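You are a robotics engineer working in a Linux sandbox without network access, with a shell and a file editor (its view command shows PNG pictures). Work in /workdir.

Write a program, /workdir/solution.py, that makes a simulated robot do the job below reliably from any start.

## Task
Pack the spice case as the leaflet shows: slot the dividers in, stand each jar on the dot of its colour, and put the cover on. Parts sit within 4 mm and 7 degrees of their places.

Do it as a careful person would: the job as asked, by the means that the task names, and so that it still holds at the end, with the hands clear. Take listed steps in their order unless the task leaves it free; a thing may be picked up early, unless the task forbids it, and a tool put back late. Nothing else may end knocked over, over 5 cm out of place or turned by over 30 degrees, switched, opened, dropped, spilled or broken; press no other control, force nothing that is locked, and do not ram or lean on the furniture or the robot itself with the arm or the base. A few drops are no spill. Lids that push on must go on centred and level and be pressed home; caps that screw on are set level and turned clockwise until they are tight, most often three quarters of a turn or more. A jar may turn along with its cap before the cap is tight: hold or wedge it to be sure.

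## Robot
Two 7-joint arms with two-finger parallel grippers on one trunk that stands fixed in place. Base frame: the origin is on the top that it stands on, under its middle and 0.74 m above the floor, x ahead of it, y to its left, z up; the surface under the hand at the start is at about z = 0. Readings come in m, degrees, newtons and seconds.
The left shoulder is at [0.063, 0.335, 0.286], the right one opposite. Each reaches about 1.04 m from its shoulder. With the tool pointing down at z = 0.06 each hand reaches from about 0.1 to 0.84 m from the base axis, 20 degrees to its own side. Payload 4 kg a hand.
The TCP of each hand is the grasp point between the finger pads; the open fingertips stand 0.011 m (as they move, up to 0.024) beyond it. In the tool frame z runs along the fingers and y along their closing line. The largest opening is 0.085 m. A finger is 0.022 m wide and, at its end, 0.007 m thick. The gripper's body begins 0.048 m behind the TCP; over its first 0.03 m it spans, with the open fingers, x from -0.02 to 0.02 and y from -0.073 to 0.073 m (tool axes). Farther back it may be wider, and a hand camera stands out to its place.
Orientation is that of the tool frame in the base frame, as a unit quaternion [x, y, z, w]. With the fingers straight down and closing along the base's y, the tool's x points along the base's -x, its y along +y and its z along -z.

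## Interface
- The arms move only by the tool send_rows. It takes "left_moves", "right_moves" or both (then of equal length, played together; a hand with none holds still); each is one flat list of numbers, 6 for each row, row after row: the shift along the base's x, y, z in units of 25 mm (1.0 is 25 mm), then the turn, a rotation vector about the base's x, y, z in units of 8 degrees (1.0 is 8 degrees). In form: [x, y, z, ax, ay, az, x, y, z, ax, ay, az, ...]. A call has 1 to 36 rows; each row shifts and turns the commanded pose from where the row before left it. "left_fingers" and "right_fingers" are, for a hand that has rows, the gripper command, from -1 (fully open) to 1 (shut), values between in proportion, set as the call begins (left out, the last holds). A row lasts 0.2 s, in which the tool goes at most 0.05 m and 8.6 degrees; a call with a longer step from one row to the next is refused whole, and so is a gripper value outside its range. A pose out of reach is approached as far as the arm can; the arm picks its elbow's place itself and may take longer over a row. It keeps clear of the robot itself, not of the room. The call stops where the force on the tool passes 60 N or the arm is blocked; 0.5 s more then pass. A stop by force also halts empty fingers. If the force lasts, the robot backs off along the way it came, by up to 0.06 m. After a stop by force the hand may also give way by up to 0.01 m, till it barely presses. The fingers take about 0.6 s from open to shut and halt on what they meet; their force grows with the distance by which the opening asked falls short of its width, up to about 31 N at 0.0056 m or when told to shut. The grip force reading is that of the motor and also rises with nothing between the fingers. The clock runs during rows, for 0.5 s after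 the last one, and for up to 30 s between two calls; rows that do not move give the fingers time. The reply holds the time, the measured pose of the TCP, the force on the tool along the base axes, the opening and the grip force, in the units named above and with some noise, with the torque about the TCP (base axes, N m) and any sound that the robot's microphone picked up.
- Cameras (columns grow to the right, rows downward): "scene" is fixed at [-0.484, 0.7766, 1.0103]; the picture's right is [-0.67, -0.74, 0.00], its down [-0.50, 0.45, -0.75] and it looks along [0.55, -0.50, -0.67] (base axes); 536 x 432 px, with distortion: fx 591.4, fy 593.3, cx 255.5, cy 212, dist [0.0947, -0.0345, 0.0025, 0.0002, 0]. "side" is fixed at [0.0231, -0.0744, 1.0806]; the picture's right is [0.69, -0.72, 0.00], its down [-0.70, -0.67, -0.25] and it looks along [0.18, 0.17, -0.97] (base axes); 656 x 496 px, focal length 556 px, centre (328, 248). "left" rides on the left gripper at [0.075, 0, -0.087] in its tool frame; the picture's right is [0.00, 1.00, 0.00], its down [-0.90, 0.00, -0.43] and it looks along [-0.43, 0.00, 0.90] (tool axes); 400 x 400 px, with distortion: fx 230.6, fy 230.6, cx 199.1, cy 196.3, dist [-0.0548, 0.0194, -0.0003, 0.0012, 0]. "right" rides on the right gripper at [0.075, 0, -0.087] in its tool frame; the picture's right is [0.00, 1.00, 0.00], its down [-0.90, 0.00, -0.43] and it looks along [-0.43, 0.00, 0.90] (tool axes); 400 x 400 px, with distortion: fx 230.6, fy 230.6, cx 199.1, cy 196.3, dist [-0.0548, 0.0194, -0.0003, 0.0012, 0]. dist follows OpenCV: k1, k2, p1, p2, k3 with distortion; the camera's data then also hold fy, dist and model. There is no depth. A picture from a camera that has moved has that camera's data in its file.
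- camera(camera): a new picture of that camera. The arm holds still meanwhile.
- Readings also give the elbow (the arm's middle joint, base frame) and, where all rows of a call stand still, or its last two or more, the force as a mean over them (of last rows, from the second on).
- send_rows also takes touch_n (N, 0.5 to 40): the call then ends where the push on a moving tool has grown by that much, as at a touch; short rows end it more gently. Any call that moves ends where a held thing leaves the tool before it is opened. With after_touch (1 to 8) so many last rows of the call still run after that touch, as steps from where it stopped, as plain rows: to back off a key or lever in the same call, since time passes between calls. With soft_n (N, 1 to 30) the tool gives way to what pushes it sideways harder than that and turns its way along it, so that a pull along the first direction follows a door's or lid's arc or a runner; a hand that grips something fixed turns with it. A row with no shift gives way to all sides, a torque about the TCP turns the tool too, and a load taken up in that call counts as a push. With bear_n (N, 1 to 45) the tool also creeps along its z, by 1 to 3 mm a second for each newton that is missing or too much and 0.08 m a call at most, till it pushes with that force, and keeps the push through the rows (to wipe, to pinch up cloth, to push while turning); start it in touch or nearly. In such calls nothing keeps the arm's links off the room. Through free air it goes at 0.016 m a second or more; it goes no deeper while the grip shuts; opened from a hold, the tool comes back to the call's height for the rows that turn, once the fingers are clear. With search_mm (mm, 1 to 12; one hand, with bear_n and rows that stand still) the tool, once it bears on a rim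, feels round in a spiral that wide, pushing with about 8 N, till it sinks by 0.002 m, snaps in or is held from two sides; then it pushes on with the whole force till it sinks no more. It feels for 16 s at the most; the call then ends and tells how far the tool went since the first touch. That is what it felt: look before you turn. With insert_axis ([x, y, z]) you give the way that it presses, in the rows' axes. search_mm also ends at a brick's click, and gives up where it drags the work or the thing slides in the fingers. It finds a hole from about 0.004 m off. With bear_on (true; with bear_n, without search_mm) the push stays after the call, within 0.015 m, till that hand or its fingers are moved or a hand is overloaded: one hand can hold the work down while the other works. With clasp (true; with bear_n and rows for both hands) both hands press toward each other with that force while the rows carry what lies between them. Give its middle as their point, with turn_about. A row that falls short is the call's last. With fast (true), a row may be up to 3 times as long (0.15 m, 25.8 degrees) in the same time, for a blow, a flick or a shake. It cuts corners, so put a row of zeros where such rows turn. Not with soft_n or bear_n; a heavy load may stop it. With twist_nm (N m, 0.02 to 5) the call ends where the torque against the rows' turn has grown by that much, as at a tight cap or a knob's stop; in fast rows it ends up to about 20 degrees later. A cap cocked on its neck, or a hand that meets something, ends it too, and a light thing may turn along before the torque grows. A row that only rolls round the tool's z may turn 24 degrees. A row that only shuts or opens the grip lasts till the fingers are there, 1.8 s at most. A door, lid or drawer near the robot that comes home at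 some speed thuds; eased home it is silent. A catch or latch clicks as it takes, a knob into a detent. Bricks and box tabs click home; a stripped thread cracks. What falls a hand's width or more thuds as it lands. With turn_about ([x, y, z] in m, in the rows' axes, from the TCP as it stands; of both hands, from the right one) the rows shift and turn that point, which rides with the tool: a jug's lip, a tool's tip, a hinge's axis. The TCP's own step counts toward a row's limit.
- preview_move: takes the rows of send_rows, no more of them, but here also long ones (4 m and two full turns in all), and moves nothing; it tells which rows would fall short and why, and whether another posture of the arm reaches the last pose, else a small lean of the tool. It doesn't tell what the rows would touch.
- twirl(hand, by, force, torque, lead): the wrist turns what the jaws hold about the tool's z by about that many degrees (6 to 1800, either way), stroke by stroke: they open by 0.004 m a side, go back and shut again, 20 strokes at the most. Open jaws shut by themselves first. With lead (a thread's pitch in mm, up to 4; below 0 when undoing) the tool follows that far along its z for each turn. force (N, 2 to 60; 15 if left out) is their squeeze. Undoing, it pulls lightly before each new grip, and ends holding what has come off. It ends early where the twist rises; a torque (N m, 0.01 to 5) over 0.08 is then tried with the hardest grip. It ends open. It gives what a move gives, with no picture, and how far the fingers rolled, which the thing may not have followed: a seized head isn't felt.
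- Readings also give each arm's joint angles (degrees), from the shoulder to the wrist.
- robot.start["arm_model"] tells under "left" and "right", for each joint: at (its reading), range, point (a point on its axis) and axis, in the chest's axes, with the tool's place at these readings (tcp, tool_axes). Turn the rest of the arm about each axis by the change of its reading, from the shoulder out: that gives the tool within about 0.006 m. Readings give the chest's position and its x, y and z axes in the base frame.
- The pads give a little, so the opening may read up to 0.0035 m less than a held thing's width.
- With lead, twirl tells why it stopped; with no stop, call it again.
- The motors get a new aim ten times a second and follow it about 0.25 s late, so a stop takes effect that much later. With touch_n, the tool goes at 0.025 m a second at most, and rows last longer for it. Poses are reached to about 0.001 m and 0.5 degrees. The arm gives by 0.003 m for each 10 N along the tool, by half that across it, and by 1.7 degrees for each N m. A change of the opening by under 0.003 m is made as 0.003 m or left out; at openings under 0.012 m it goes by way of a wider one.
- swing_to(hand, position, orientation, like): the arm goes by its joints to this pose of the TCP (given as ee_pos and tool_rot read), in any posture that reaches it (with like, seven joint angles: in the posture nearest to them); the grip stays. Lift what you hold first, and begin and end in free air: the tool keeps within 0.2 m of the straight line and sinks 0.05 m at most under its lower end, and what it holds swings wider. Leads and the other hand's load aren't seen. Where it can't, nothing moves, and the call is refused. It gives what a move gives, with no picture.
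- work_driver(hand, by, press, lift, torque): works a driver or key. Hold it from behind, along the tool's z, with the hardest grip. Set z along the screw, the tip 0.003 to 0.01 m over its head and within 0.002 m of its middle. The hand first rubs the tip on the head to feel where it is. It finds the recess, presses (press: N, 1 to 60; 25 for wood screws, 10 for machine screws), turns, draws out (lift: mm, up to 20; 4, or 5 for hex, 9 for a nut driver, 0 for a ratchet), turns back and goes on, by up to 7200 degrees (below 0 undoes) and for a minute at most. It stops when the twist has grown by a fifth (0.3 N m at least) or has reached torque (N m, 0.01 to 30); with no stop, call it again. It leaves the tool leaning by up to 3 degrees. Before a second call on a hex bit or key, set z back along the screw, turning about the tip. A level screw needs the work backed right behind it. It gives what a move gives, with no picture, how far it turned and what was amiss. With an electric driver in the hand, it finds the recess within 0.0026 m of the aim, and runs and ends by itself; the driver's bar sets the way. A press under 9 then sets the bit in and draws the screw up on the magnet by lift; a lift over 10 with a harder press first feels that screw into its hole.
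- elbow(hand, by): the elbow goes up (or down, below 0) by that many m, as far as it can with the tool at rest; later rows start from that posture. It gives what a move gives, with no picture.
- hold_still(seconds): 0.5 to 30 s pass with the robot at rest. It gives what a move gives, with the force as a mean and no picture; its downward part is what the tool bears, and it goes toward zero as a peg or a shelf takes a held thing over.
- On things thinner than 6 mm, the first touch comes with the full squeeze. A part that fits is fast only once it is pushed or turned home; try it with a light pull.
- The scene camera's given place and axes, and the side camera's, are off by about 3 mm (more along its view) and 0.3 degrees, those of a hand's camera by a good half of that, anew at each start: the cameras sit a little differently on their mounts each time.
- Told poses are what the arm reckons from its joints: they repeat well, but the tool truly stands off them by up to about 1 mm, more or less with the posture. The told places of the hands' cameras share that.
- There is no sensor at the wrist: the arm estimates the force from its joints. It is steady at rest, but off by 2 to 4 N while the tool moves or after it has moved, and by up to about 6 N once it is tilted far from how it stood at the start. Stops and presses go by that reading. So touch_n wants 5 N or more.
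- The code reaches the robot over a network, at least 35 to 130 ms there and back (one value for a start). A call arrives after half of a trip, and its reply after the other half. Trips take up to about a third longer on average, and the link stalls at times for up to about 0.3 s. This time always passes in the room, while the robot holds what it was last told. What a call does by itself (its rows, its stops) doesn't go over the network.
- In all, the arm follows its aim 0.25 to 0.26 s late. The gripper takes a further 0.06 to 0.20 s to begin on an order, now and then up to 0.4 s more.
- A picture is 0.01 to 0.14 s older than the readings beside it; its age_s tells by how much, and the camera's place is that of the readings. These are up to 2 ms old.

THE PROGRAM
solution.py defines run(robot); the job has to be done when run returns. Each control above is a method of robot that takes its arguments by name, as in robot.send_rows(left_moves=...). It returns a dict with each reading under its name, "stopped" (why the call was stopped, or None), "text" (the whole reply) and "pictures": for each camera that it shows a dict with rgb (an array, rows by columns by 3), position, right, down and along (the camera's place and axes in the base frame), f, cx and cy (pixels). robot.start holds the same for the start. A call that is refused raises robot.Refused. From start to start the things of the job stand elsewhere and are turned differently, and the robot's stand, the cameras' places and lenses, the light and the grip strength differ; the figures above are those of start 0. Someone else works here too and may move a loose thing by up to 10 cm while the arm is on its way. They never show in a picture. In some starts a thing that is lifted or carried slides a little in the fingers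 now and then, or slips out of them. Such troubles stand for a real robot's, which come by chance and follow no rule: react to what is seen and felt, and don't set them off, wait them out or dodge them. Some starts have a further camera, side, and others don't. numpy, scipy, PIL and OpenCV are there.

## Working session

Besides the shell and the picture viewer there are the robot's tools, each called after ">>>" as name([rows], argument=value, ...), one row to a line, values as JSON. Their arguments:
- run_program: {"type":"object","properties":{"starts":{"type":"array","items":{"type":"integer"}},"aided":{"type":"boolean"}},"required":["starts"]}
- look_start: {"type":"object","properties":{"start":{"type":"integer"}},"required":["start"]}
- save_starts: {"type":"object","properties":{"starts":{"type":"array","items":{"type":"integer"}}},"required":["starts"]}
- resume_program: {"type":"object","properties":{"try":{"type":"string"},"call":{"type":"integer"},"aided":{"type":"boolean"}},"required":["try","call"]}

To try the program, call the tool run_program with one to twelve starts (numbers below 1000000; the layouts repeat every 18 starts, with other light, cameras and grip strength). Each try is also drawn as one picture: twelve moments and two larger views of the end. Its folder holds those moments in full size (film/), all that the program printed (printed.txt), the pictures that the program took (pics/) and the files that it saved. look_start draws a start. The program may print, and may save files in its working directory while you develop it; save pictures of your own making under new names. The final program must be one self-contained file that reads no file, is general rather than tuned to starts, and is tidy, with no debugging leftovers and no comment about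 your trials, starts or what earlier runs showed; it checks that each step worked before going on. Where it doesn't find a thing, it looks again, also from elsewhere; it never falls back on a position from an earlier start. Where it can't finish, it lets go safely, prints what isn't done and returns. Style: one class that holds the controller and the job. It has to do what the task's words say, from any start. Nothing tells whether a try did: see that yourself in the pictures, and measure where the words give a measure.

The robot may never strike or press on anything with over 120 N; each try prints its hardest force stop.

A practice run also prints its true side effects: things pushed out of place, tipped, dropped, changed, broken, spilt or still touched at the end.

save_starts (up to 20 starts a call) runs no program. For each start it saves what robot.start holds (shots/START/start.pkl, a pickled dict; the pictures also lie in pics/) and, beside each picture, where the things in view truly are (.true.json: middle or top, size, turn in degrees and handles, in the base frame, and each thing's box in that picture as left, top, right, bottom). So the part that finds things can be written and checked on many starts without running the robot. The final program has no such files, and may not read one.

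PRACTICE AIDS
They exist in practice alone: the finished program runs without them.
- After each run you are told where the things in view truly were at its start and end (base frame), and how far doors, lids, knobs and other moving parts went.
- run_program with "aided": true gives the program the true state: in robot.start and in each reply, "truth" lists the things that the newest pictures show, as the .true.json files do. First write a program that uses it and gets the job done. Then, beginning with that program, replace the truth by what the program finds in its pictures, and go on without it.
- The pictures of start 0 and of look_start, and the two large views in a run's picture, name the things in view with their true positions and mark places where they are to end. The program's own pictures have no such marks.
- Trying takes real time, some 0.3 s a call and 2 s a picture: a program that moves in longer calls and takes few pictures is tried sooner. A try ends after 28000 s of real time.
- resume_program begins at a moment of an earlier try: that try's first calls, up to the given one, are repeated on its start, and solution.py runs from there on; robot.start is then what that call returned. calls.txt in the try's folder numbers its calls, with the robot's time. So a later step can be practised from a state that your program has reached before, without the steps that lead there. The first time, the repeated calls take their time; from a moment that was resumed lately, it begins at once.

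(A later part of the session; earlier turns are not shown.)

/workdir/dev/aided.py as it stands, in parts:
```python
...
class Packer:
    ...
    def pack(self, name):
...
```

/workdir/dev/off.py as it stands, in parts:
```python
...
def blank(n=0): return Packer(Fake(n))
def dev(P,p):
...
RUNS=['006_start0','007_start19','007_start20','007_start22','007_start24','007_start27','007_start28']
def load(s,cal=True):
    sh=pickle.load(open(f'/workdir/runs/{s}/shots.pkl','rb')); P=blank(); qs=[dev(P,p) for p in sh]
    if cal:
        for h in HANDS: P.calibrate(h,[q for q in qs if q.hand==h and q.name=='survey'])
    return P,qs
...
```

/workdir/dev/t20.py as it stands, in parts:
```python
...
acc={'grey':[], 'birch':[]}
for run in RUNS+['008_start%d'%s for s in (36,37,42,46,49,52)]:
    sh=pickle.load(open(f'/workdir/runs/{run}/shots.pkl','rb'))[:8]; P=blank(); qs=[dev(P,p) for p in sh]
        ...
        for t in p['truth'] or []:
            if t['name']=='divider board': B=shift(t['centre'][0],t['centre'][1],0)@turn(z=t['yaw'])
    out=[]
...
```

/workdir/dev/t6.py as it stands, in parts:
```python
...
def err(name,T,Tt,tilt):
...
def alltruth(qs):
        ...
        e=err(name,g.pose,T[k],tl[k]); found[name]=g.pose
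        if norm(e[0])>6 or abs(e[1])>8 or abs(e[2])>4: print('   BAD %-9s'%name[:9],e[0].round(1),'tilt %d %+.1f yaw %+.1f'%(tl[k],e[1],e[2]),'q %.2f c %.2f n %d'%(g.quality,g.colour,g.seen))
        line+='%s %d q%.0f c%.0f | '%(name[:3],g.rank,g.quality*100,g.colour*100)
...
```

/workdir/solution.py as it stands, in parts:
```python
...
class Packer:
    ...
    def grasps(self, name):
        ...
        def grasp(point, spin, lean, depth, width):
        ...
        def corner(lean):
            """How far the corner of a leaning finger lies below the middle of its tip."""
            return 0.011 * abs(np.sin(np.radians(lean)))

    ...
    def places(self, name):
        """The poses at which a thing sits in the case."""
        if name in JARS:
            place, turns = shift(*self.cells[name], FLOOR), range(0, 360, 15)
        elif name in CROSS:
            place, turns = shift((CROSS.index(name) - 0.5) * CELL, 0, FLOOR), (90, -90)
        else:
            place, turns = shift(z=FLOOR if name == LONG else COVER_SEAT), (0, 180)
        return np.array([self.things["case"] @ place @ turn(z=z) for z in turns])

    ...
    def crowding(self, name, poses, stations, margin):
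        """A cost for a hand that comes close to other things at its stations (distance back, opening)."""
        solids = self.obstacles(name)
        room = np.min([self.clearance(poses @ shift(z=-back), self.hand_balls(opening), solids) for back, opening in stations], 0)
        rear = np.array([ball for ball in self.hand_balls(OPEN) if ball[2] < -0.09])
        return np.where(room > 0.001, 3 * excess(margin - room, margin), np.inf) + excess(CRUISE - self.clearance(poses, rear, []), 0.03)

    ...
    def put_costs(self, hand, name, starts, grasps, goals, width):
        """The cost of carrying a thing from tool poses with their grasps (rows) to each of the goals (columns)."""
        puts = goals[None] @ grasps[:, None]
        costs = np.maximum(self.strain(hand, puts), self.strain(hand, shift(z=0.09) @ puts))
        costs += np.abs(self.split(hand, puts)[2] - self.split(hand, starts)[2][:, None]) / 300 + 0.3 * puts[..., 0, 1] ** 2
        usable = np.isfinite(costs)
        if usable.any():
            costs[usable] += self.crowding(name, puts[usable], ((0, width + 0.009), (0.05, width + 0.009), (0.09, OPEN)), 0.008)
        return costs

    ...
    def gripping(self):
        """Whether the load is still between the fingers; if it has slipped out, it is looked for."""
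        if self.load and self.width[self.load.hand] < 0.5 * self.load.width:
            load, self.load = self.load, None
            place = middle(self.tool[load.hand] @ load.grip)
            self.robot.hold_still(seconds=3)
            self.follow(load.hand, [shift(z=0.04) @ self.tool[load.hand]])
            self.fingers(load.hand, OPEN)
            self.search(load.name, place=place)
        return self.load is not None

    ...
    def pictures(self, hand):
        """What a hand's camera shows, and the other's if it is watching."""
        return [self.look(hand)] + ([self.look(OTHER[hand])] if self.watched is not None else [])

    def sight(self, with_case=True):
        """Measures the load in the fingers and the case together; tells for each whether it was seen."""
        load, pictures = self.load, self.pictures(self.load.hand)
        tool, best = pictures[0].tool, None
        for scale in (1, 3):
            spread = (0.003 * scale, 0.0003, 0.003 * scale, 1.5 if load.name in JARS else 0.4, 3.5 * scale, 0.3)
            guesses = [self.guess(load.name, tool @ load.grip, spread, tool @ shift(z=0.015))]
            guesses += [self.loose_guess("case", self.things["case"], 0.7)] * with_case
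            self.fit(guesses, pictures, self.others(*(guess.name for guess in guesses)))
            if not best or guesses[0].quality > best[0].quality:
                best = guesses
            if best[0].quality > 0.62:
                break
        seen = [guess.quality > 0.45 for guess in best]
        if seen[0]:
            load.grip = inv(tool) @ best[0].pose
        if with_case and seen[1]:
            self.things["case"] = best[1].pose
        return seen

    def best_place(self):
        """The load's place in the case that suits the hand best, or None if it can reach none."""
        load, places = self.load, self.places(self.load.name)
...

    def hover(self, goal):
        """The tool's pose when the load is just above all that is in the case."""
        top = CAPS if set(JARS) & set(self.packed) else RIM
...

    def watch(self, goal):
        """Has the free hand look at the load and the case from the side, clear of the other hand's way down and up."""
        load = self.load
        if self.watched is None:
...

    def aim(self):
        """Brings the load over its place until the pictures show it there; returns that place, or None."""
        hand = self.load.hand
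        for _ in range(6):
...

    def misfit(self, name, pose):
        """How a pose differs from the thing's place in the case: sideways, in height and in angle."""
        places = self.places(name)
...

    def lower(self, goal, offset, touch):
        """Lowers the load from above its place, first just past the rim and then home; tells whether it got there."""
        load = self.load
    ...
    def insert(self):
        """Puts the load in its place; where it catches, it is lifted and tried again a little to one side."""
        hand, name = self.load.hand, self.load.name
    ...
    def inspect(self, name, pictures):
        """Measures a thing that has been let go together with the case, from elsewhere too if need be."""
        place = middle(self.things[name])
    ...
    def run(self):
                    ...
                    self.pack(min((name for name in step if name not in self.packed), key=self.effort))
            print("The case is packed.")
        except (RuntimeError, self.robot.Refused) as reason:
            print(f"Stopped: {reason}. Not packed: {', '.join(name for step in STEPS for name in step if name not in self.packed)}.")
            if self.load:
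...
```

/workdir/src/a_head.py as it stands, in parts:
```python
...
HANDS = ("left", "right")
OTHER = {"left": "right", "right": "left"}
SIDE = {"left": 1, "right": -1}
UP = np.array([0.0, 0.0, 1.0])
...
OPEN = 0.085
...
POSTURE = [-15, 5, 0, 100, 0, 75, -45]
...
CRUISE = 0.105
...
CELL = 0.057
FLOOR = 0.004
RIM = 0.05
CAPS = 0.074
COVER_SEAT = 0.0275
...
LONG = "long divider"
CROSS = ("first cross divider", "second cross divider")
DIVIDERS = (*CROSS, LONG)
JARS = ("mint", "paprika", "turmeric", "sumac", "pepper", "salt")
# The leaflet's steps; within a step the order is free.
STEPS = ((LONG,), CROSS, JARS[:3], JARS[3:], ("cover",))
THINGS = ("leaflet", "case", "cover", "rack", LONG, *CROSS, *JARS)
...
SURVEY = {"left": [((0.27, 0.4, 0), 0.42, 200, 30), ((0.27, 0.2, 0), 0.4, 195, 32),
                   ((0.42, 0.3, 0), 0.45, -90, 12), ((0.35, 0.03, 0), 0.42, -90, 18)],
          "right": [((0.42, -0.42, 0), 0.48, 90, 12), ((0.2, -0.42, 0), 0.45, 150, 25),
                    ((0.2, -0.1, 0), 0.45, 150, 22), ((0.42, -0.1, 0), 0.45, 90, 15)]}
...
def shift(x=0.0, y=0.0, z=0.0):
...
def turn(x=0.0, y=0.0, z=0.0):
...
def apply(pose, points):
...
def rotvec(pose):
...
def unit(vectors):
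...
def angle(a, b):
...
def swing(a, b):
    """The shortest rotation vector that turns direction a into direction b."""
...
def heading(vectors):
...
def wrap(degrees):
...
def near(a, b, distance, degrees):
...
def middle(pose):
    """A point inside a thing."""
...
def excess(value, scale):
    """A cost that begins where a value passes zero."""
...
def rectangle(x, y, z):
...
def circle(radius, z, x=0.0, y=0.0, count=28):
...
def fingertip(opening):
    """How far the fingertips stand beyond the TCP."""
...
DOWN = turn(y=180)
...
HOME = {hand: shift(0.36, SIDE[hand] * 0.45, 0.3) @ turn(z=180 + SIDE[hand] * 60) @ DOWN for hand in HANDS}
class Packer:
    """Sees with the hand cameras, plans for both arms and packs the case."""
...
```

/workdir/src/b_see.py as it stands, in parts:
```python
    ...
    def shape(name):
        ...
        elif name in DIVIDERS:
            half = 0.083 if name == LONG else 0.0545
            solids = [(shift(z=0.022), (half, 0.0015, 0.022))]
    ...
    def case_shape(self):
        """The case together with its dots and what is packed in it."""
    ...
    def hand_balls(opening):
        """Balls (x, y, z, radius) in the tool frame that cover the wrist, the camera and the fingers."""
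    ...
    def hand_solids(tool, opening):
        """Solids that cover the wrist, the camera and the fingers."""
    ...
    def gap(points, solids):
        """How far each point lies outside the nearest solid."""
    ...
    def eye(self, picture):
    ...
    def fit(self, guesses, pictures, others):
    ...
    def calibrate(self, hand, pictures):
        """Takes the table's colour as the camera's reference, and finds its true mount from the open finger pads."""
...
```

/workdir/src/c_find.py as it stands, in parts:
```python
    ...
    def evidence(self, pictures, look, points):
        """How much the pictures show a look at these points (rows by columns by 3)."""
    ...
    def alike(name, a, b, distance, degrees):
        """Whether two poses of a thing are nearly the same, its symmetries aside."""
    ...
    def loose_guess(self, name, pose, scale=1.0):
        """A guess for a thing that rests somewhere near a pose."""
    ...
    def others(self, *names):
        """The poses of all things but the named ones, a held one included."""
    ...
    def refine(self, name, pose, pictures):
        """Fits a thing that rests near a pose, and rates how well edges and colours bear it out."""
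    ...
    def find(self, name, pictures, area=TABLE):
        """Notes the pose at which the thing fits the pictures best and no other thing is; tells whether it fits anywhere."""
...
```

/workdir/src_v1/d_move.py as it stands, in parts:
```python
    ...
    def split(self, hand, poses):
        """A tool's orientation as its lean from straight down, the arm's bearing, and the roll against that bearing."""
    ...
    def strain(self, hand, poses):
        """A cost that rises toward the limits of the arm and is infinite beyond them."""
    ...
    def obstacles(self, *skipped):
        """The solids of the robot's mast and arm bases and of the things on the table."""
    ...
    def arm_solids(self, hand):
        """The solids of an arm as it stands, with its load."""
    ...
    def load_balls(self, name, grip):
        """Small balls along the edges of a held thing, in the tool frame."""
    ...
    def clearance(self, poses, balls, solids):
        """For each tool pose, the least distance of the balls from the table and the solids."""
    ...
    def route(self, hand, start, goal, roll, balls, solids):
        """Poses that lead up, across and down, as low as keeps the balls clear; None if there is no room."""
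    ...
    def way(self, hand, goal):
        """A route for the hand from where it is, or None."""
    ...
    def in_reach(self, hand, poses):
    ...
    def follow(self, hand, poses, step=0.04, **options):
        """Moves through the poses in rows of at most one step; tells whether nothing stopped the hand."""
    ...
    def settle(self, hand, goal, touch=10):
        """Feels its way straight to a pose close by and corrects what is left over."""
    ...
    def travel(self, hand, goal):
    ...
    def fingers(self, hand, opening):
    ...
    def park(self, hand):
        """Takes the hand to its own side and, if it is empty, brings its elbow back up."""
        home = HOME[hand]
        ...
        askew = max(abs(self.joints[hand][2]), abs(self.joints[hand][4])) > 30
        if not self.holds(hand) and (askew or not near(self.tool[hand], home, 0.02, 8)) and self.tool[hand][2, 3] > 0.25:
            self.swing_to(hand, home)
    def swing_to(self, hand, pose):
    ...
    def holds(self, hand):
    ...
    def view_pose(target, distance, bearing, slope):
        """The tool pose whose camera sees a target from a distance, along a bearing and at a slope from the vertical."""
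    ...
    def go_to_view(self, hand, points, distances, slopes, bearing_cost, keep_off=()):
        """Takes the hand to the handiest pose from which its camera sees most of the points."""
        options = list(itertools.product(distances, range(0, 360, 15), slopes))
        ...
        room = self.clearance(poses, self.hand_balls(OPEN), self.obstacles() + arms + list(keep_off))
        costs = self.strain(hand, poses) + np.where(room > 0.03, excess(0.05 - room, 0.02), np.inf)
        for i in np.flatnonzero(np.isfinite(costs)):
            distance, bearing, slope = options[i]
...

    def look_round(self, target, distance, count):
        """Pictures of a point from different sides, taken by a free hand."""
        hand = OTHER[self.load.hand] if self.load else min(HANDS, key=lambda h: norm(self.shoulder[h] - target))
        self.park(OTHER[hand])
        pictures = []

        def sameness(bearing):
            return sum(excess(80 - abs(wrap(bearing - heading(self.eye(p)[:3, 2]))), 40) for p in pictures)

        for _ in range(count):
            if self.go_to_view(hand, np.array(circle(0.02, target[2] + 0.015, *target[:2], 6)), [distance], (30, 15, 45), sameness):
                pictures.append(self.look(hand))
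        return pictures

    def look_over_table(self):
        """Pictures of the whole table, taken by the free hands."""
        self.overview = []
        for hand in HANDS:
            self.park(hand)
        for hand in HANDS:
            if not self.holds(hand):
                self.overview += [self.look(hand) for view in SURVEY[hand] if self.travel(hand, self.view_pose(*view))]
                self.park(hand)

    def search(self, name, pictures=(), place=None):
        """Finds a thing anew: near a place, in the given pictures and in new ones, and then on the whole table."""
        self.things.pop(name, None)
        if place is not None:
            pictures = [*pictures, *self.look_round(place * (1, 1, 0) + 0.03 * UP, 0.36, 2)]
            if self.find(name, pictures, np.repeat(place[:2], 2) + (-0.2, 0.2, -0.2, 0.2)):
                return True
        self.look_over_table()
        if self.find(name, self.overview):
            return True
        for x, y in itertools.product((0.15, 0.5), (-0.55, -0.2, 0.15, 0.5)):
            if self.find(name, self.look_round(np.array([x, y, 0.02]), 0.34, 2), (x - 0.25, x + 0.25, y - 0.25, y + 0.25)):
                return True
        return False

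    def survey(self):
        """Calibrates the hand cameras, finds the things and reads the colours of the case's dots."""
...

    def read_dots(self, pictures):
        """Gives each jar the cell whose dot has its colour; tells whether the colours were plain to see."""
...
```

```bash
cd /workdir; python - <<'E'
p='src/d_move.py'; s=open(p).read()
a=s.index('    def look_round('); b=s.index('    def read_dots(')
s=s[:a]+'''    def look_round(self, target, distance, count):
        """Pictures of a point from different sides, taken by a free hand."""
        hand = OTHER[self.load.hand] if self.load else min(HANDS, key=lambda h: norm(self.shoulder[h] - target))
        self.park(OTHER[hand])
        pictures = []

        def sameness(bearing):
            return sum(excess(80 - abs(wrap(bearing - heading(self.eye(p)[:3, 2]))), 40) for p in pictures)

        for _ in range(count):
            if self.go_to_view(hand, np.array(circle(0.02, 0.045, *target[:2], 6)), [distance], (30, 15, 45), sameness):
                pictures.append(self.look(hand))
        return pictures

    def look_over_table(self):
        """Pictures of the whole table, taken by the free hands."""
        self.overview = []
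        for hand in HANDS:
            self.park(hand)
        for hand in HANDS:
            if not self.holds(hand):
                self.overview += [self.look(hand) for view in SURVEY[hand] if self.travel(hand, self.view_pose(*view))]
                self.park(hand)

    def review(self, place, lost=None):
        """Looks over the table and closely at a place; finds a lost thing anew, and whatever else is not where it was."""
        self.things.pop(lost, None)
        self.look_over_table()
        pictures = self.look_round(place, 0.32, 3) + self.overview
        for name in sorted(THINGS, key=lambda name: name == lost != "case"):
            if name in self.packed or self.load and name == self.load.name:
                continue
            guess = self.refine(name, self.things[name], pictures) if name in self.things else None
            if guess and guess.quality > 0.56 and guess.likely:
                self.things[name], self.sources[name] = guess.pose, pictures
            elif name == lost:
                self.find(name, pictures, np.repeat(place[:2], 2) + (-0.2, 0.2, -0.2, 0.2)) or self.find(name, pictures)
            elif not guess or guess.seen > 40:
                self.find(name, pictures)

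    def search(self, name):
        """Looks for a thing closely, all over the table, if it is missing."""
        for x, y in itertools.product((0.18, 0.5), (-0.45, -0.15, 0.15, 0.45)):
            if name not in self.things:
                self.find(name, self.look_round(np.array([x, y, 0]), 0.34, 2), (x - 0.25, x + 0.25, y - 0.25, y + 0.25))
        if name not in self.things:
            raise RuntimeError(f"the {name} is nowhere to be seen")

    def survey(self):
        """Calibrates the hand cameras, finds the things and reads the colours of the case's dots."""
        for hand in HANDS:
            x, y, z = self.tool[hand][:3, 3]
            self.fingers(hand, OPEN)
            self.follow(hand, [shift(0.36 - x, SIDE[hand] * np.clip(SIDE[hand] * y, 0.25, 0.5) - y, 0.33 - z) @ self.tool[hand]])
        for hand in HANDS:
            self.swing_to(hand, HOME[hand])
        self.look_over_table()
        self.first_overview = self.overview
        for hand in HANDS:
            self.calibrate(hand, [picture for picture in self.overview if picture.hand == hand])
        for name in THINGS:
            self.find(name, self.overview)
        self.search("leaflet")
        self.search("case")
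        if not self.read_dots(self.sources["case"]) and not self.read_dots(self.look_round(middle(self.things["case"]), 0.3, 3)):
            raise RuntimeError("the colours of the dots cannot be read")

'''+s[b:]
s=s.replace('''        costs = self.strain(hand, poses) + np.where(room > 0.03, excess(0.05 - room, 0.02), np.inf)
''','''        wrists = poses[:, :3, 3] - 0.15 * poses[:, :3, 2]
        beyond = np.abs(wrists[:, :2] - (0.33, 0)) - np.maximum(np.abs(points.mean(0)[:2] - (0.33, 0)), (0.3, 0.5))
        costs = self.strain(hand, poses) + excess(beyond, 0.03).sum(1) + np.where(room > 0.03, excess(0.05 - room, 0.02), np.inf)
''')
s=s.replace('''        """Takes the hand to the handiest pose from which its camera sees most of the points."""''','''        """Takes the hand to the handiest pose over the table from which its camera sees most of the points."""''')
s=s.replace('''        """Takes the hand to its own side and, if it is empty, brings its elbow back up."""''','''        """Takes the hand to its own side and brings its elbow back up."""''')
s=s.replace('''        if not self.holds(hand) and (askew or not near(self.tool[hand], home, 0.02, 8)) and self.tool[hand][2, 3] > 0.25:''','''        if (askew or not near(self.tool[hand], home, 0.02, 8)) and self.tool[hand][2, 3] > 0.25:''')
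open(p,'w').write(s)
E
cat > src/e_job.py <<'E'
    # ------------------------------------------------------------------ planning

    def grips(self, name, pose):
        """The kinds of grip on a thing: it is packed with the first; the others serve to pass it to the other hand.

        Each has tool poses in the thing's frame, the width that the fingers close on and the opening to come in with.
        """
        def grip(width, opening, aims):
            grasps = [aim @ DOWN @ shift(z=-fingertip(width)) for aim in aims]
            return SimpleNamespace(grasps=np.array(grasps), width=width, opening=opening)

        def aim(point, spin, lean, depth=0.0):
            """Fingertips that come from a side and stand a depth past a point."""
            return shift(*point) @ turn(z=spin) @ turn(y=lean) @ shift(z=-depth)

        def corner(lean):
            """How far the corner of a leaning finger lies below the middle of its tip."""
            return 0.011 * abs(np.sin(np.radians(lean)))

        if name == "cover":
            return [grip(0.006, 0.03, [aim((0, 0, 0.052 + corner(lean)), spin, lean) for spin in (0, 180) for lean in (0, -10, 10, -20, 20)])]
        if name in JARS:
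            cap = [aim((0, 0, 0.0625), spin, lean, (0.01 - corner(lean)) / np.cos(np.radians(lean)))
                   for spin in range(0, 360, 15) for lean in (0, -12, 12, -20, 20, -28, 28, -36, 36)]
            body = [aim((0, 0, 0.02), spin, lean, 0.008 if abs(lean) < 140 else -0.002)
                    for spin in range(0, 360, 10) for lean in range(-180, 180, 15) if abs(lean) > 70]
            return [grip(0.036, 0.056, cap), grip(0.05, 0.07, body)]
        half = HALF_LENGTH[name]
        top = [aim((x, 0, 0.022 + corner(lean)), spin, lean) for x in ((0,) if name == LONG else (-0.022, 0.022))
               for spin in (0, 180) for lean in range(-36, 37, 6)]
        faces = [turn(z=end) @ aim((half - 0.016, 0, 0.022), 0, lean) @ turn(z=spin)
                 for end in (0, 180) for spin in (0, 180) for lean in range(-15, 200, 15)]
        roll = np.radians(np.degrees(np.arctan2(pose[2, 2], pose[2, 1])))
        sink = 0.022 * abs(np.sin(roll)) + 0.003
        edges = [shift(s * (half - inset), 0, 0.022) @ turn(x=np.degrees(roll) - 90) @ aim((0, 0, 0), spin, 0, sink)
                 for s in (-1, 1) for inset in (0.012, 0.022, 0.034) for spin in (0, 180)]
        across = 0.044 * abs(np.cos(roll)) + 0.003 * abs(np.sin(roll))
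        return [grip(0.003, 0.024, top), grip(0.003, 0.02, faces)] + [grip(across, across + 0.013, edges)] * bool(across > 0.033)

    def places(self, name):
        """The poses at which a thing sits in the case."""
        if name in JARS:
            place, turns = shift(*self.cells[name], FLOOR), range(0, 360, 15)
        elif name in CROSS:
            place, turns = shift((CROSS.index(name) - 0.5) * CELL, 0, FLOOR), (90, -90)
        else:
            place, turns = shift(z=FLOOR if name == LONG else COVER_SEAT), (0, 180)
        return np.array([self.things["case"] @ place @ turn(z=z) for z in turns])

    def free_places(self, name, blocked):
        """Poses on bare table or board to which a jar or the cover can be moved, well away from some points."""
        pose = self.things[name]
        if pose[2, 2] > 0.7:
            stance = turn(z=heading(pose[:3, 0]))
        else:
            stance = shift(z=0.025) @ turn(*swing(pose[:3, 2], unit(pose[:3, 2] * (1, 1, 0)))) @ shift(*-middle(pose)) @ pose
        spots = np.array(list(itertools.product(np.arange(0.14, 0.5, 0.015), np.arange(-0.5, 0.5, 0.015), [0])))
        outlines = spots[:, None] + apply(stance, self.load_balls(name, np.eye(4))[::3, :3]) * (1.1, 1.1, 0)
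        bare = np.max([np.max([self.evidence([p], look, outlines) for p in self.overview + self.first_overview], 0).mean(1)
                       for look in ("table", "grey")], 0)
        room = self.gap(outlines + 0.02 * UP, self.obstacles(name)).min(1)
        away = norm(outlines[:, :, None, :2] - blocked[:, :2], axis=-1).min((1, 2))
        reach = np.min([norm(spots[:, :2] - self.shoulder[hand][:2], axis=1) for hand in HANDS], 0)
        costs = (excess(0.9 - bare, 0.15) + excess(0.05 - room, 0.025) + excess(0.07 - away, 0.025) + excess(np.abs(reach - 0.38) - 0.08, 0.07)
                 + 5 * norm(spots - pose[:3, 3], axis=1) + 3 * norm(spots - self.things["case"][:3, 3], axis=1))
        chosen = []
        for i in np.argsort(costs):
            if len(chosen) < 4 and room[i] > 0.02 and bare[i] > 0.5 and all(norm(spots[i] - spot) > 0.05 for spot in chosen):
                chosen.append(spots[i])
        return [shift(*spot) @ turn(z=z) @ stance for spot in chosen for z in range(0, 360 if name in JARS else 1, 20)]

    def crowding(self, name, poses, stations, margin):
        """A cost for a hand that comes close to other things at its stations (distance back, opening)."""
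        solids = self.obstacles(name)
        room = np.min([self.clearance(poses @ shift(z=-back), self.hand_balls(opening), solids) for back, opening in stations], 0)
        rear = np.array([ball for ball in self.hand_balls(OPEN) if ball[2] < -0.09])
        return np.where(room > 0.001, 3 * excess(margin - room, margin), np.inf) + excess(CRUISE - self.clearance(poses, rear, []), 0.03)

    def put_costs(self, hand, name, starts, grasps, goals, width):
        """The cost of carrying a thing from tool poses with their grasps (rows) to each of the goals (columns)."""
        puts = goals[None] @ grasps[:, None]
        costs = np.maximum(self.strain(hand, puts), self.strain(hand, shift(z=0.09) @ puts))
        costs += np.abs(self.split(hand, puts)[2] - self.split(hand, starts)[2][:, None]) / 300 + 0.3 * puts[..., 0, 1] ** 2
        usable = np.isfinite(costs)
        if usable.any():
            costs[usable] += self.crowding(name, puts[usable], ((0, width + 0.009), (0.05, width + 0.009), (0.09, OPEN)), 0.008)
        return costs

    def options(self, name, goals=None):
        """The ways of taking a thing to one of the goals or, with none, up for the other hand; best first."""
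        pose, options = self.things[name], []
        grips = self.grips(name, pose)
        for grip in grips if goals is None else grips[:1] if pose[2, 2] > 0.7 else grips[1:] * (goals[0][2, 2] < 0.7):
            grasps = grip.grasps[(pose @ grip.grasps)[:, 2, 2] < -0.6]
            if not len(grasps):
                continue
            picks = pose @ grasps
            low = 0.0045 * (name in DIVIDERS and grip.width > 0.01)
            common = self.crowding(name, picks, ((low, grip.width), (low, grip.opening), (0.035, OPEN), (0.09, OPEN)), 0.015)
            common += (angle(picks[:, :3, 2], -UP) / 25) ** 2 + [sum(near(pick, miss, 0.008, 10) for miss in self.missed) for pick in picks]
            for hand in HANDS:
                costs = (common + np.maximum(self.strain(hand, picks), self.strain(hand, picks @ shift(z=-0.09)))
                         + 2 * norm(picks[:, :2, 3] - self.shoulder[hand][:2], axis=1)
                         + np.abs(self.split(hand, picks)[2] - self.roll(hand)) / 720)
                usable = np.flatnonzero(np.isfinite(costs))
                if goals is None:
                    rest = [[self.handing_costs(name, inv(grasp), grip.width).min()] for grasp in grasps[usable]]
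                else:
                    rest = self.put_costs(hand, name, picks[usable], grasps[usable], np.array(goals), grip.width) if len(usable) else []
                options += [SimpleNamespace(name=name, hand=hand, grasp=grasps[i], width=grip.width, opening=grip.opening,
                                            goal=None if goals is None else goals[np.argmin(row)], cost=costs[i] + min(row))
                            for i, row in zip(usable, rest) if np.isfinite(min(row))]
        return sorted(options, key=lambda option: option.cost)

    def handing_costs(self, name, held, width):
        """For each packing grasp, a cost for coming close to the hand that holds the thing at a pose in its tool frame."""
        grip, holder = self.grips(name, np.eye(4))[0], self.hand_solids(np.eye(4), width + 0.012)
        room = np.inf
        for back, opening in ((0, grip.opening), (0.035, OPEN)):
            balls = self.hand_balls(opening)
            room = np.minimum(room, (self.gap(apply(held @ grip.grasps @ shift(z=-back), balls[:, :3]), holder) - balls[:, 3]).min(1))
        between = angle((held @ grip.grasps)[:, :3, 2], UP)
        return np.where(room > 0.006, excess(0.025 - room, 0.015) + excess(between - 100, 50), np.inf)

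    def meetings(self, hand, name, held, width):
        """Tool poses at which a hand can offer a thing, each with a plan for the other hand to take it; best first."""
        def awkwardness(hand, poses):
            lean = angle(poses[..., :3, 2], -UP)
            return self.strain(hand, poses) + excess(lean - 45, 20) + excess(0.4 + SIDE[hand] * poses[..., 1, 2], 0.4)

        taker, grip, places = OTHER[hand], self.grips(name, np.eye(4))[0], self.places(name)
        costs = self.handing_costs(name, held, width) + (angle(grip.grasps[:, :3, 2], -UP) / 25) ** 2
        costs += self.put_costs(taker, name, places[0] @ grip.grasps, grip.grasps, places, grip.width).min(1)
        chosen = np.argsort(costs)[:min(30, np.isfinite(costs).sum())]
        offers = np.array([shift(x, y, 0.2) @ turn(z=SIDE[hand] * 90 + z) @ turn(y=lean) @ turn(z=spin) @ DOWN
                           for x in (0.3, 0.4) for y in (-0.1, 0, 0.1) for z in range(-60, 61, 20)
                           for lean in (20, 35, 50, 65, 80) for spin in range(0, 360, 20)])
        takes = (offers @ held)[:, None] @ grip.grasps[chosen]
        costs = (costs[chosen] + awkwardness(hand, offers)[:, None]
                 + np.maximum(awkwardness(taker, takes), awkwardness(taker, takes @ shift(z=-0.09))))
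        found = []
        for i, j in zip(*np.unravel_index(np.argsort(costs, axis=None)[:min(300, np.isfinite(costs).sum())], costs.shape)):
            if len(found) < 6 and not any(near(offers[i], offer, 0.05, 25) for offer, _ in found) \
                    and self.clearance([offers[i], takes[i, j]], self.hand_balls(OPEN), self.obstacles(name)).min() > 0.03:
                found.append((offers[i], SimpleNamespace(name=name, hand=taker, grasp=grip.grasps[chosen[j]],
                                                         width=grip.width, opening=grip.opening)))
        return found

    def lift(self, name, pick, balls):
        """The pose to which a thing is raised; it steps aside from what overhangs it."""
        steps = [shift(z=0.05)] + [shift(*point) for point in circle(0.025, 0.05, count=8)]
        room = [self.clearance([shift(z=z) @ step @ pick for z in (-0.015, 0, 0.03, 0.06)], balls, self.obstacles(name)).min() for step in steps]
        return steps[np.argmax(room) if room[0] < 0.006 else 0]

    def plan(self, name, goals=None):
        """The best option for which there is a route that the arm can follow."""
        failed = []
        for plan in self.options(name, goals):
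            hand, pick = plan.hand, self.things[name] @ plan.grasp
            if len(failed) == 12 or any(h == hand and near(pick, pose, 0.03, 16) for h, pose in failed):
                continue
            failed.append((hand, pick))
            self.park(OTHER[hand])
            loaded = np.vstack([self.hand_balls(plan.width), self.load_balls(name, inv(plan.grasp))])
            plan.lift = self.lift(name, pick, loaded)
            there = self.way(hand, pick @ shift(z=-0.09))
            if goals is None:
                if there and self.meetings(hand, name, inv(plan.grasp), plan.width) and self.in_reach(hand, [*there, pick, plan.lift @ pick]):
                    return plan
                continue
            put = plan.goal @ plan.grasp
            across = self.route(hand, plan.lift @ pick, shift(z=0.08) @ put, self.split(hand, pick)[2], loaded,
                                self.obstacles(name) + self.arm_solids(OTHER[hand]))
            if there and across and self.in_reach(hand, [*there, pick, *across, put]):
                return plan
        return None

    def clearing(self, name):
        """A plan that moves the nearest jar or the cover away from a thing or from its place in the case."""
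        outline = self.load_balls(name, np.eye(4))[::3, :3]
        points = np.vstack([apply(self.things[name], outline), apply(self.places(name)[0], outline)])
        gaps = {other: self.gap(points, self.solids({other: pose})).min()
                for other, pose in self.things.items() if other in (*JARS, "cover") and other != name}
        for other in sorted(gaps, key=gaps.get):
            goals = self.free_places(other, points) if gaps[other] < 0.07 else []
            plan = goals and self.plan(other, goals)
            if plan:
                return plan
        return None

    # ------------------------------------------------------------------ handling

    def back_off(self, hand, distance=0.09):
        self.follow(hand, [self.tool[hand] @ shift(z=-distance)], step=0.02)
        self.fingers(hand, OPEN)

    def take(self, plan):
        """Closes a hand on a thing, looking at it twice on the way in; tells whether it has it."""
        hand, name = plan.hand, plan.name
        for back in (0.09, 0.035):
            before = self.things[name]
            station = before @ plan.grasp @ shift(z=-back)
            if not (self.travel(hand, station) if back == 0.09 else self.follow(hand, [station], step=0.015)):
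                return False
            picture = self.look(hand)
            alone = self.refine(name, before, [picture])
            if alone.quality < 0.5 or name in JARS and alone.colour < 0.3 or not self.alike(name, before, alone.pose, 0.012, 15):
                self.back_off(hand, 0.09 - back)
                return False
            self.sources[name] = [picture, *self.sources[name]]
            pose = self.refine(name, before, self.sources[name]).pose
            self.things[name] = pose if self.alike(name, before, pose, 0.012, 15) else alone.pose
        pick = self.things[name] @ plan.grasp
        self.fingers(hand, plan.opening)
        if self.settle(hand, pick @ shift(z=-0.028)) and self.settle(hand, pick):
            self.fingers(hand, 0)
            if abs(self.width[hand] - plan.width) < 0.0012 + 0.06 * plan.width:
                self.load = SimpleNamespace(hand=hand, name=name, width=plan.width, grip=inv(plan.grasp), origin=self.things.pop(name))
                return True
            self.fingers(hand, plan.opening)
        self.missed.append(pick)
        self.back_off(hand)
        return False

    def pick(self, plan):
        """Takes a thing and lifts it; tells whether it is held."""
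        if not self.take(plan):
            self.review(middle(self.things[plan.name]), lost=plan.name)
            return False
        self.follow(plan.hand, [shift(z=0.02) @ self.tool[plan.hand], plan.lift @ self.tool[plan.hand]], step=0.01)
        return self.gripping()

    def gripping(self):
        """Whether the load is still between the fingers; if it has slipped out, it is looked for."""
        if self.load and self.width[self.load.hand] < 0.5 * self.load.width:
            load, self.load = self.load, None
            place = middle(self.tool[load.hand] @ load.grip)
            self.robot.hold_still(seconds=3)
            self.follow(load.hand, [shift(z=0.04) @ self.tool[load.hand]])
            self.fingers(load.hand, OPEN)
            self.review(place, lost=load.name)
        return self.load is not None

    def release(self):
        load, self.load = self.load, None
        self.things[load.name], self.sources[load.name] = self.tool[load.hand] @ load.grip, []
        self.fingers(load.hand, load.width + 0.009)
        self.back_off(load.hand)

    def hand_over(self):
        """Passes the load to the other hand, which takes it the way it is packed; tells whether that hand has it."""
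        load = self.load
        hand, name = load.hand, load.name
        for offer, plan in self.meetings(hand, name, load.grip, load.width):
            self.park(plan.hand)
            path = self.way(hand, offer)
            arrived = path and self.in_reach(hand, path) and self.follow(hand, path)
            if not self.gripping():
                return False
            if not arrived or not self.sight(with_case=False)[0]:
                continue
            self.load, self.things[name], self.sources[name] = None, self.tool[hand] @ load.grip, [self.look(hand)]
            pick = self.things[name] @ plan.grasp
            path = self.way(plan.hand, pick @ shift(z=-0.09))
            if path and self.in_reach(plan.hand, [*path, pick]) and self.take(plan):
                self.load.origin = None
                self.fingers(hand, load.width + 0.016)
                self.back_off(hand)
                self.park(hand)
                return self.gripping()
            self.load = load
            del self.things[name]
        self.park(OTHER[hand])
        self.set_down(load.origin)
        return False

    def pictures(self, hand):
        """What a hand's camera shows, and the other's if it is watching."""
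        return [self.look(hand)] + ([self.look(OTHER[hand])] if self.watched is not None else [])

    def sight(self, with_case=True):
        """Measures the load in the fingers and the case together; tells for each whether it was seen."""
        load, pictures = self.load, self.pictures(self.load.hand)
        tool, best = pictures[0].tool, None
        for scale in (1, 3):
            rocking = 0.4 if load.width < 0.01 else 1.5 if load.name in JARS else 5
            spread = (0.003 * scale, 0.0003, 0.003 * scale, rocking, 3.5 * scale, 0.3)
            guesses = [self.guess(load.name, tool @ load.grip, spread, tool @ shift(z=0.015))]
            guesses += [self.loose_guess("case", self.things["case"], 0.7)] * with_case
            self.fit(guesses, pictures, self.others(*(guess.name for guess in guesses)))
            if not best or guesses[0].quality > best[0].quality:
                best = guesses
            if best[0].quality > 0.62:
                break
        seen = [guess.quality > 0.45 for guess in best]
        if seen[0]:
            load.grip = inv(tool) @ best[0].pose
        if with_case and seen[1]:
            self.things["case"] = best[1].pose
        return seen

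    def best_place(self):
        """The load's place in the case that suits the hand best, or None if it can reach none."""
        load, places = self.load, self.places(self.load.name)
        costs = self.put_costs(load.hand, load.name, self.tool[load.hand][None], inv(load.grip)[None], places, load.width)[0]
        costs -= 2 * np.array([near(self.tool[load.hand], place @ inv(load.grip), 0.2, 8) for place in places])
        return places[costs.argmin()] if np.isfinite(costs.min()) else None

    def hover(self, goal):
        """The tool's pose when the load is just above all that is in the case."""
        top = CAPS if set(JARS) & set(self.packed) else RIM
        return shift(z=top + 0.008 - goal[2, 3]) @ goal @ inv(self.load.grip)

    def watch(self, goal):
        """Has the free hand look at the load and the case from the side, clear of the other hand's way down and up."""
        load = self.load
        if self.watched is None:
            put = goal @ inv(load.grip)
            points = np.vstack([apply(self.tool[load.hand], self.load_balls(load.name, load.grip)[::4, :3]),
                                apply(self.things["case"], rectangle(0.0875, 0.059, RIM) + rectangle(0.0875, 0.059, 0))])
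            across = heading(put[:3, 1])
            if self.go_to_view(OTHER[load.hand], points, (0.28, 0.32), (55, 45, 35),
                               lambda bearing: 2 * np.sin(np.radians(bearing - across)) ** 2,
                               self.hand_solids(put, load.width) + self.hand_solids(put @ shift(z=-0.09), OPEN)):
                self.watched = self.tool[load.hand]

    def aim(self):
        """Brings the load over its place until the pictures show it there; returns that place, or None."""
        hand = self.load.hand
        for _ in range(6):
            goal = self.best_place()
            if goal is None:
                break
            if self.watched is not None and not near(self.watched, self.hover(goal), 0.02, 12):
                self.park(OTHER[hand])
            arrived = self.travel(hand, self.hover(goal))
            if arrived and self.gripping():
                self.watch(goal)
                load_seen, case_seen = self.sight()
            if not self.gripping():
                break
            if not arrived or not load_seen:
                self.park(OTHER[hand])
                if not arrived:
                    self.park(hand)
            elif not case_seen:
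                self.review(middle(self.things["case"]), lost="case")
                self.search("case")
            elif self.best_place() is not None and near(self.tool[hand], self.hover(self.best_place()), 0.005, 3):
                return self.best_place()
        return None

    def misfit(self, name, pose):
        """How a pose differs from the thing's place in the case: sideways, in height and in angle."""
        places = self.places(name)
        error = inv(places[np.argmax(places[:, :3, 0] @ pose[:3, 0])]) @ pose
        return norm(middle(error)[:2]), error[2, 3], angle(error[:3, 2], UP) if name in JARS else norm(rotvec(error))

    def lower(self, goal, offset, touch):
        """Lowers the load from above its place, first just past the rim and then home; tells whether it got there."""
        load = self.load
        aside = shift(*offset * unit(np.cross(self.tool[load.hand][:3, 1], UP)))
        if not self.settle(load.hand, aside @ shift(z=RIM + 0.004 - goal[2, 3]) @ goal @ inv(load.grip)):
            return False
        for height in (0,) if load.name in JARS else (RIM - 0.01 - goal[2, 3], 0):
            self.follow(load.hand, [aside @ shift(z=height - 0.001) @ goal @ inv(load.grip)], step=0.003, touch_n=touch)
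            if self.width[load.hand] < 0.5 * load.width or not all(self.sight()):
                return False
            sideways, high, turned = self.misfit(load.name, self.tool[load.hand] @ load.grip)
            if sideways > 0.0035 or high > height + 0.0025 or turned > 3:
                return False
            places = self.places(load.name)
            goal, aside = places[np.argmax(places[:, :3, 0] @ goal[:3, 0])], np.eye(4)
        return True

    def insert(self):
        """Puts the load in its place; where it catches, it is lifted and tried again a little to one side."""
        hand, name = self.load.hand, self.load.name
        for offset, touch in ((0, 7), (0, 9), (0.0012, 9), (-0.0012, 9), (0.0024, 12), (-0.0024, 12)):
            goal = self.aim()
            if goal is None:
                break
            above = self.hover(goal)[2, 3]
            if self.lower(goal, offset, touch):
                self.release()
                self.inspect(name, self.pictures(hand))
                break
            self.follow(hand, [shift(z=max(above - self.tool[hand][2, 3], 0)) @ self.tool[hand]], step=0.01)
            if not self.gripping():
                break
        if self.watched is not None:
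            self.park(OTHER[hand])
        if self.load:
            self.set_down(self.load.origin)

    def inspect(self, name, pictures):
        """Measures a thing that has been let go together with the case, from elsewhere too if need be."""
        place = middle(self.things[name])
        for _ in range(2):
            guesses = [self.loose_guess(each, self.things[each], 0.6) for each in (name, "case")]
            if pictures and min(guess.quality for guess in self.fit(guesses, pictures, self.others(name, "case"))) > 0.45:
                self.things.update({guess.name: guess.pose for guess in guesses})
                self.sources[name] = pictures
                return
            pictures = self.look_round(place, 0.3, 2)
        self.review(place, lost=name)

    def set_down(self, goal):
        """Sets the load down at a pose or, with none, upright on a free spot, and looks where it has come to rest."""
        load = self.load
        if goal is None:
            self.things[load.name] = self.places(load.name)[0]
            goals = np.array(self.free_places(load.name, self.things["case"][None, :3, 3]) or [self.things[load.name]])
            del self.things[load.name]
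            goal = goals[self.put_costs(load.hand, load.name, self.tool[load.hand][None], inv(load.grip)[None], goals, load.width).argmin()]
        self.travel(load.hand, shift(z=0.04) @ goal @ inv(load.grip))
        if self.gripping():
            self.sight(with_case=False)
            self.settle(load.hand, shift(z=0.02) @ goal @ inv(load.grip))
            self.follow(load.hand, [shift(z=-0.002) @ goal @ inv(load.grip)], step=0.003, touch_n=7)
            self.release()
            self.review(middle(goal))

    # ------------------------------------------------------------------ the job

    def in_place(self, name):
        """Whether a thing is packed; one that has been seen in its place counts as a part of the case from then on."""
        if name in self.things:
            sideways, high, turned = self.misfit(name, self.things[name])
            if sideways < 0.0035 and abs(high) < 0.003 and turned < 5:
                del self.things[name]
                self.packed[name] = inv(self.things["case"]) @ self.places(name)[0]
                self.shapes["case"] = self.case_shape()
        return name in self.packed

    def effort(self, name):
        """Which thing comes first: one that lies on the case, then the one that is easiest to pack."""
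        if name not in self.things:
            return np.inf
        if (np.abs(middle(inv(self.things["case"]) @ self.things[name])[:2]) < (0.11, 0.08)).all():
            return -1
        options = self.options(name, self.places(name))
        return options[0].cost if options else 1000

    def advance(self, names):
        """Packs one of the things, directly or by way of the other hand, or else clears the way to one."""
        names = sorted(names, key=self.effort)
        self.search("case")
        self.search(names[0])
        names = [name for name in names if name in self.things]
        for name in names:
            plan = self.plan(name, self.places(name))
            if plan or name != "cover" and self.things[name][2, 2] < 0.9 and (plan := self.plan(name)):
                if self.pick(plan) and (plan.goal is not None or self.hand_over()):
                    self.insert()
                return
        for name in names:
            plan = self.clearing(name) or name != "cover" and self.plan(name)
            if plan:
                if self.pick(plan):
                    self.set_down(plan.goal) if plan.goal is not None else self.hand_over() and self.insert()
                return
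        raise RuntimeError(f"no hand can take the {names[0]}")

    def run(self):
        try:
            self.survey()
            for step in STEPS:
                for _ in range(8 + 2 * len(step)):
                    left = [name for name in step if not self.in_place(name)]
                    if not left:
                        break
                    self.advance(left)
                else:
                    raise RuntimeError(f"the {left[0]} does not go into its place")
            print("The case is packed.")
        except (RuntimeError, self.robot.Refused) as reason:
            print(f"Stopped: {reason}. Not packed: {', '.join(name for step in STEPS for name in step if name not in self.packed)}.")
            if self.load:
                self.set_down(self.load.origin)
        for hand in HANDS:
            self.park(hand)


def run(robot):
    Packer(robot).run()
E
python - <<'E'
p='/workdir/src/a_head.py'; s=open(p).read()
s=s.replace('''DIVIDERS = (*CROSS, LONG)
''','''DIVIDERS = (*CROSS, LONG)
HALF_LENGTH = {LONG: 0.083, **dict.fromkeys(CROSS, 0.0545)}
''')
open(p,'w').write(s)
p='/workdir/src/b_see.py'; s=open(p).read()
s=s.replace("half = 0.083 if name == LONG else 0.0545","half = HALF_LENGTH[name]")
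open(p,'w').write(s)
E
cat > dev/t14.py <<'E'
from off import *
from t6 import err,alltruth
ALL=RUNS+['008_start%d'%s for s in (36,37,42,46,49,52)]
plan=os.environ.get('PLAN')
for s in sys.argv[1:] or ALL:
    sh=[p for p in pickle.load(open(f'/workdir/runs/{s}/shots.pkl','rb')) if p['name']=='survey'][:8]; P=blank(); sv=[dev(P,p) for p in sh]
    for h in HANDS: P.calibrate(h,[q for q in sv if q.hand==h])
    T,tl=alltruth(sv); print(s); P.overview=P.first_overview=sv; line=''
    for p in sh:
        for t in p['truth']:
            if t['name']=='divider board': T['rack']=shift(*t['centre'][:2])@turn(z=t['yaw']); tl['rack']=0
    ref=P.refine; log=[]
    def spy(*a):
        g=ref(*a); log.append(g); return g
    P.refine=spy; t0=time.time()
    for name in THINGS:
        log.clear()
        if not P.find(name,sv): print('  NONE',name,['%.2f %.2f'%(g.quality,g.colour) for g in log]); continue
        g=[g for g in log if g.pose is P.things[name]][0]
        k=name if name not in CROSS else min(CROSS,key=lambda k:norm(T[k][:3,3]-g.pose[:3,3]))
        e=err(name,g.pose,T[k],tl[k])
        if name=='case': e=(e[0],e[1],(e[2]+90)%180-90)
        if norm(e[0])>3 or abs(e[1])>6 or abs(e[2])>3: print('   BAD %-9s'%name[:9],e[0].round(1),'tilt %d %+.1f yaw %+.1f'%(tl[k],e[1],e[2]),'q %.2f c %.2f n %d'%(g.quality,g.colour,g.seen))
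        line+='%s %d q%.0f c%.0f|'%(name[:3],len(log),g.quality*100,g.colour*100)
    print('  ',line,'%.0fs'%(time.time()-t0), P.read_dots(sv))
    if not plan: continue
    for h in HANDS: P.tool[h]=HOME[h]; P.joints[h]=POSTURE; P.elbow[h]=P.shoulder[h]+[0.02,0,0.42]; P.width[h]=OPEN
    P.in_reach=lambda *a:True; P.park=lambda h:None
    for step in STEPS:
        for name in sorted(step,key=P.effort):
            t=time.time(); p=P.plan(name,P.places(name)); direct=bool(p); p=p or P.plan(name)
            if not p: print('   NO PLAN',name)
            elif not direct or p.cost>3 or norm(p.lift[:2,3])>0:
                a=P.split(p.hand,P.things[p.name]@p.grasp)
                print('   ',name,direct,p.hand,"cost %.2f lean %.0f roll %.0f" % (p.cost, norm(a[0]), a[2]),'from',P.things[p.name][:3,3],P.things[p.name][:3,2],'lift',p.lift[:3,3], "%.1fs" % (time.time() - t))
                if not direct:
                    for o,pl in P.meetings(p.hand,name,inv(p.grasp),p.width)[:2]:
                        tk=o@inv(p.grasp)@pl.grasp; print('       offer',o[:3,3],o[:3,2],P.split(p.hand,o)[2].round(),'take',tk[:3,2],P.split(pl.hand,tk)[2].round(), 'lean',angle(pl.grasp[:3,2],-UP).round())
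            P.packed[name]=inv(P.things['case'])@P.places(name)[0]; P.things.pop(name); P.shapes['case']=P.case_shape()
E
cd dev; (OMP_NUM_THREADS=1 PLAN=1 python t14.py 006_start0 007_start19 007_start20 007_start22 007_start24 007_start27 007_start28 > /tmp/a.txt 2>&1 &) ; OMP_NUM_THREADS=1 PLAN=1 python t14.py 008_start{36,37,42,46,49,52}; sleep 45; cat /tmp/a.txt
```

```text
008_start36
006_start0
Traceback (most recent call last):
  File "/workdir/dev/t14.py", line 18, in <module>
    if not P.find(name,sv): print('  NONE',name,['%.2f %.2f'%(g.quality,g.colour) for g in log]); continue
           ~~~~~~^^^^^^^^^
  File "core", line 626, in find
  File "/workdir/dev/t14.py", line 14, in spy
    g=ref(*a); log.append(g); return g
  File "core", line 607, in refine
TypeError: can't multiply sequence by non-int of type 'numpy.bool'Traceback (most recent call last):
  File "/workdir/dev/t14.py", line 18, in <module>
    if not P.find(name,sv): print('  NONE',name,['%.2f %.2f'%(g.quality,g.colour) for g in log]); continue
           ~~~~~~^^^^^^^^^
  File "core", line 626, in find
  File "/workdir/dev/t14.py", line 14, in spy
    g=ref(*a); log.append(g); return g
  File "core", line 607, in refine
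TypeError: can't multiply sequence by non-int of type 'numpy.bool'
```

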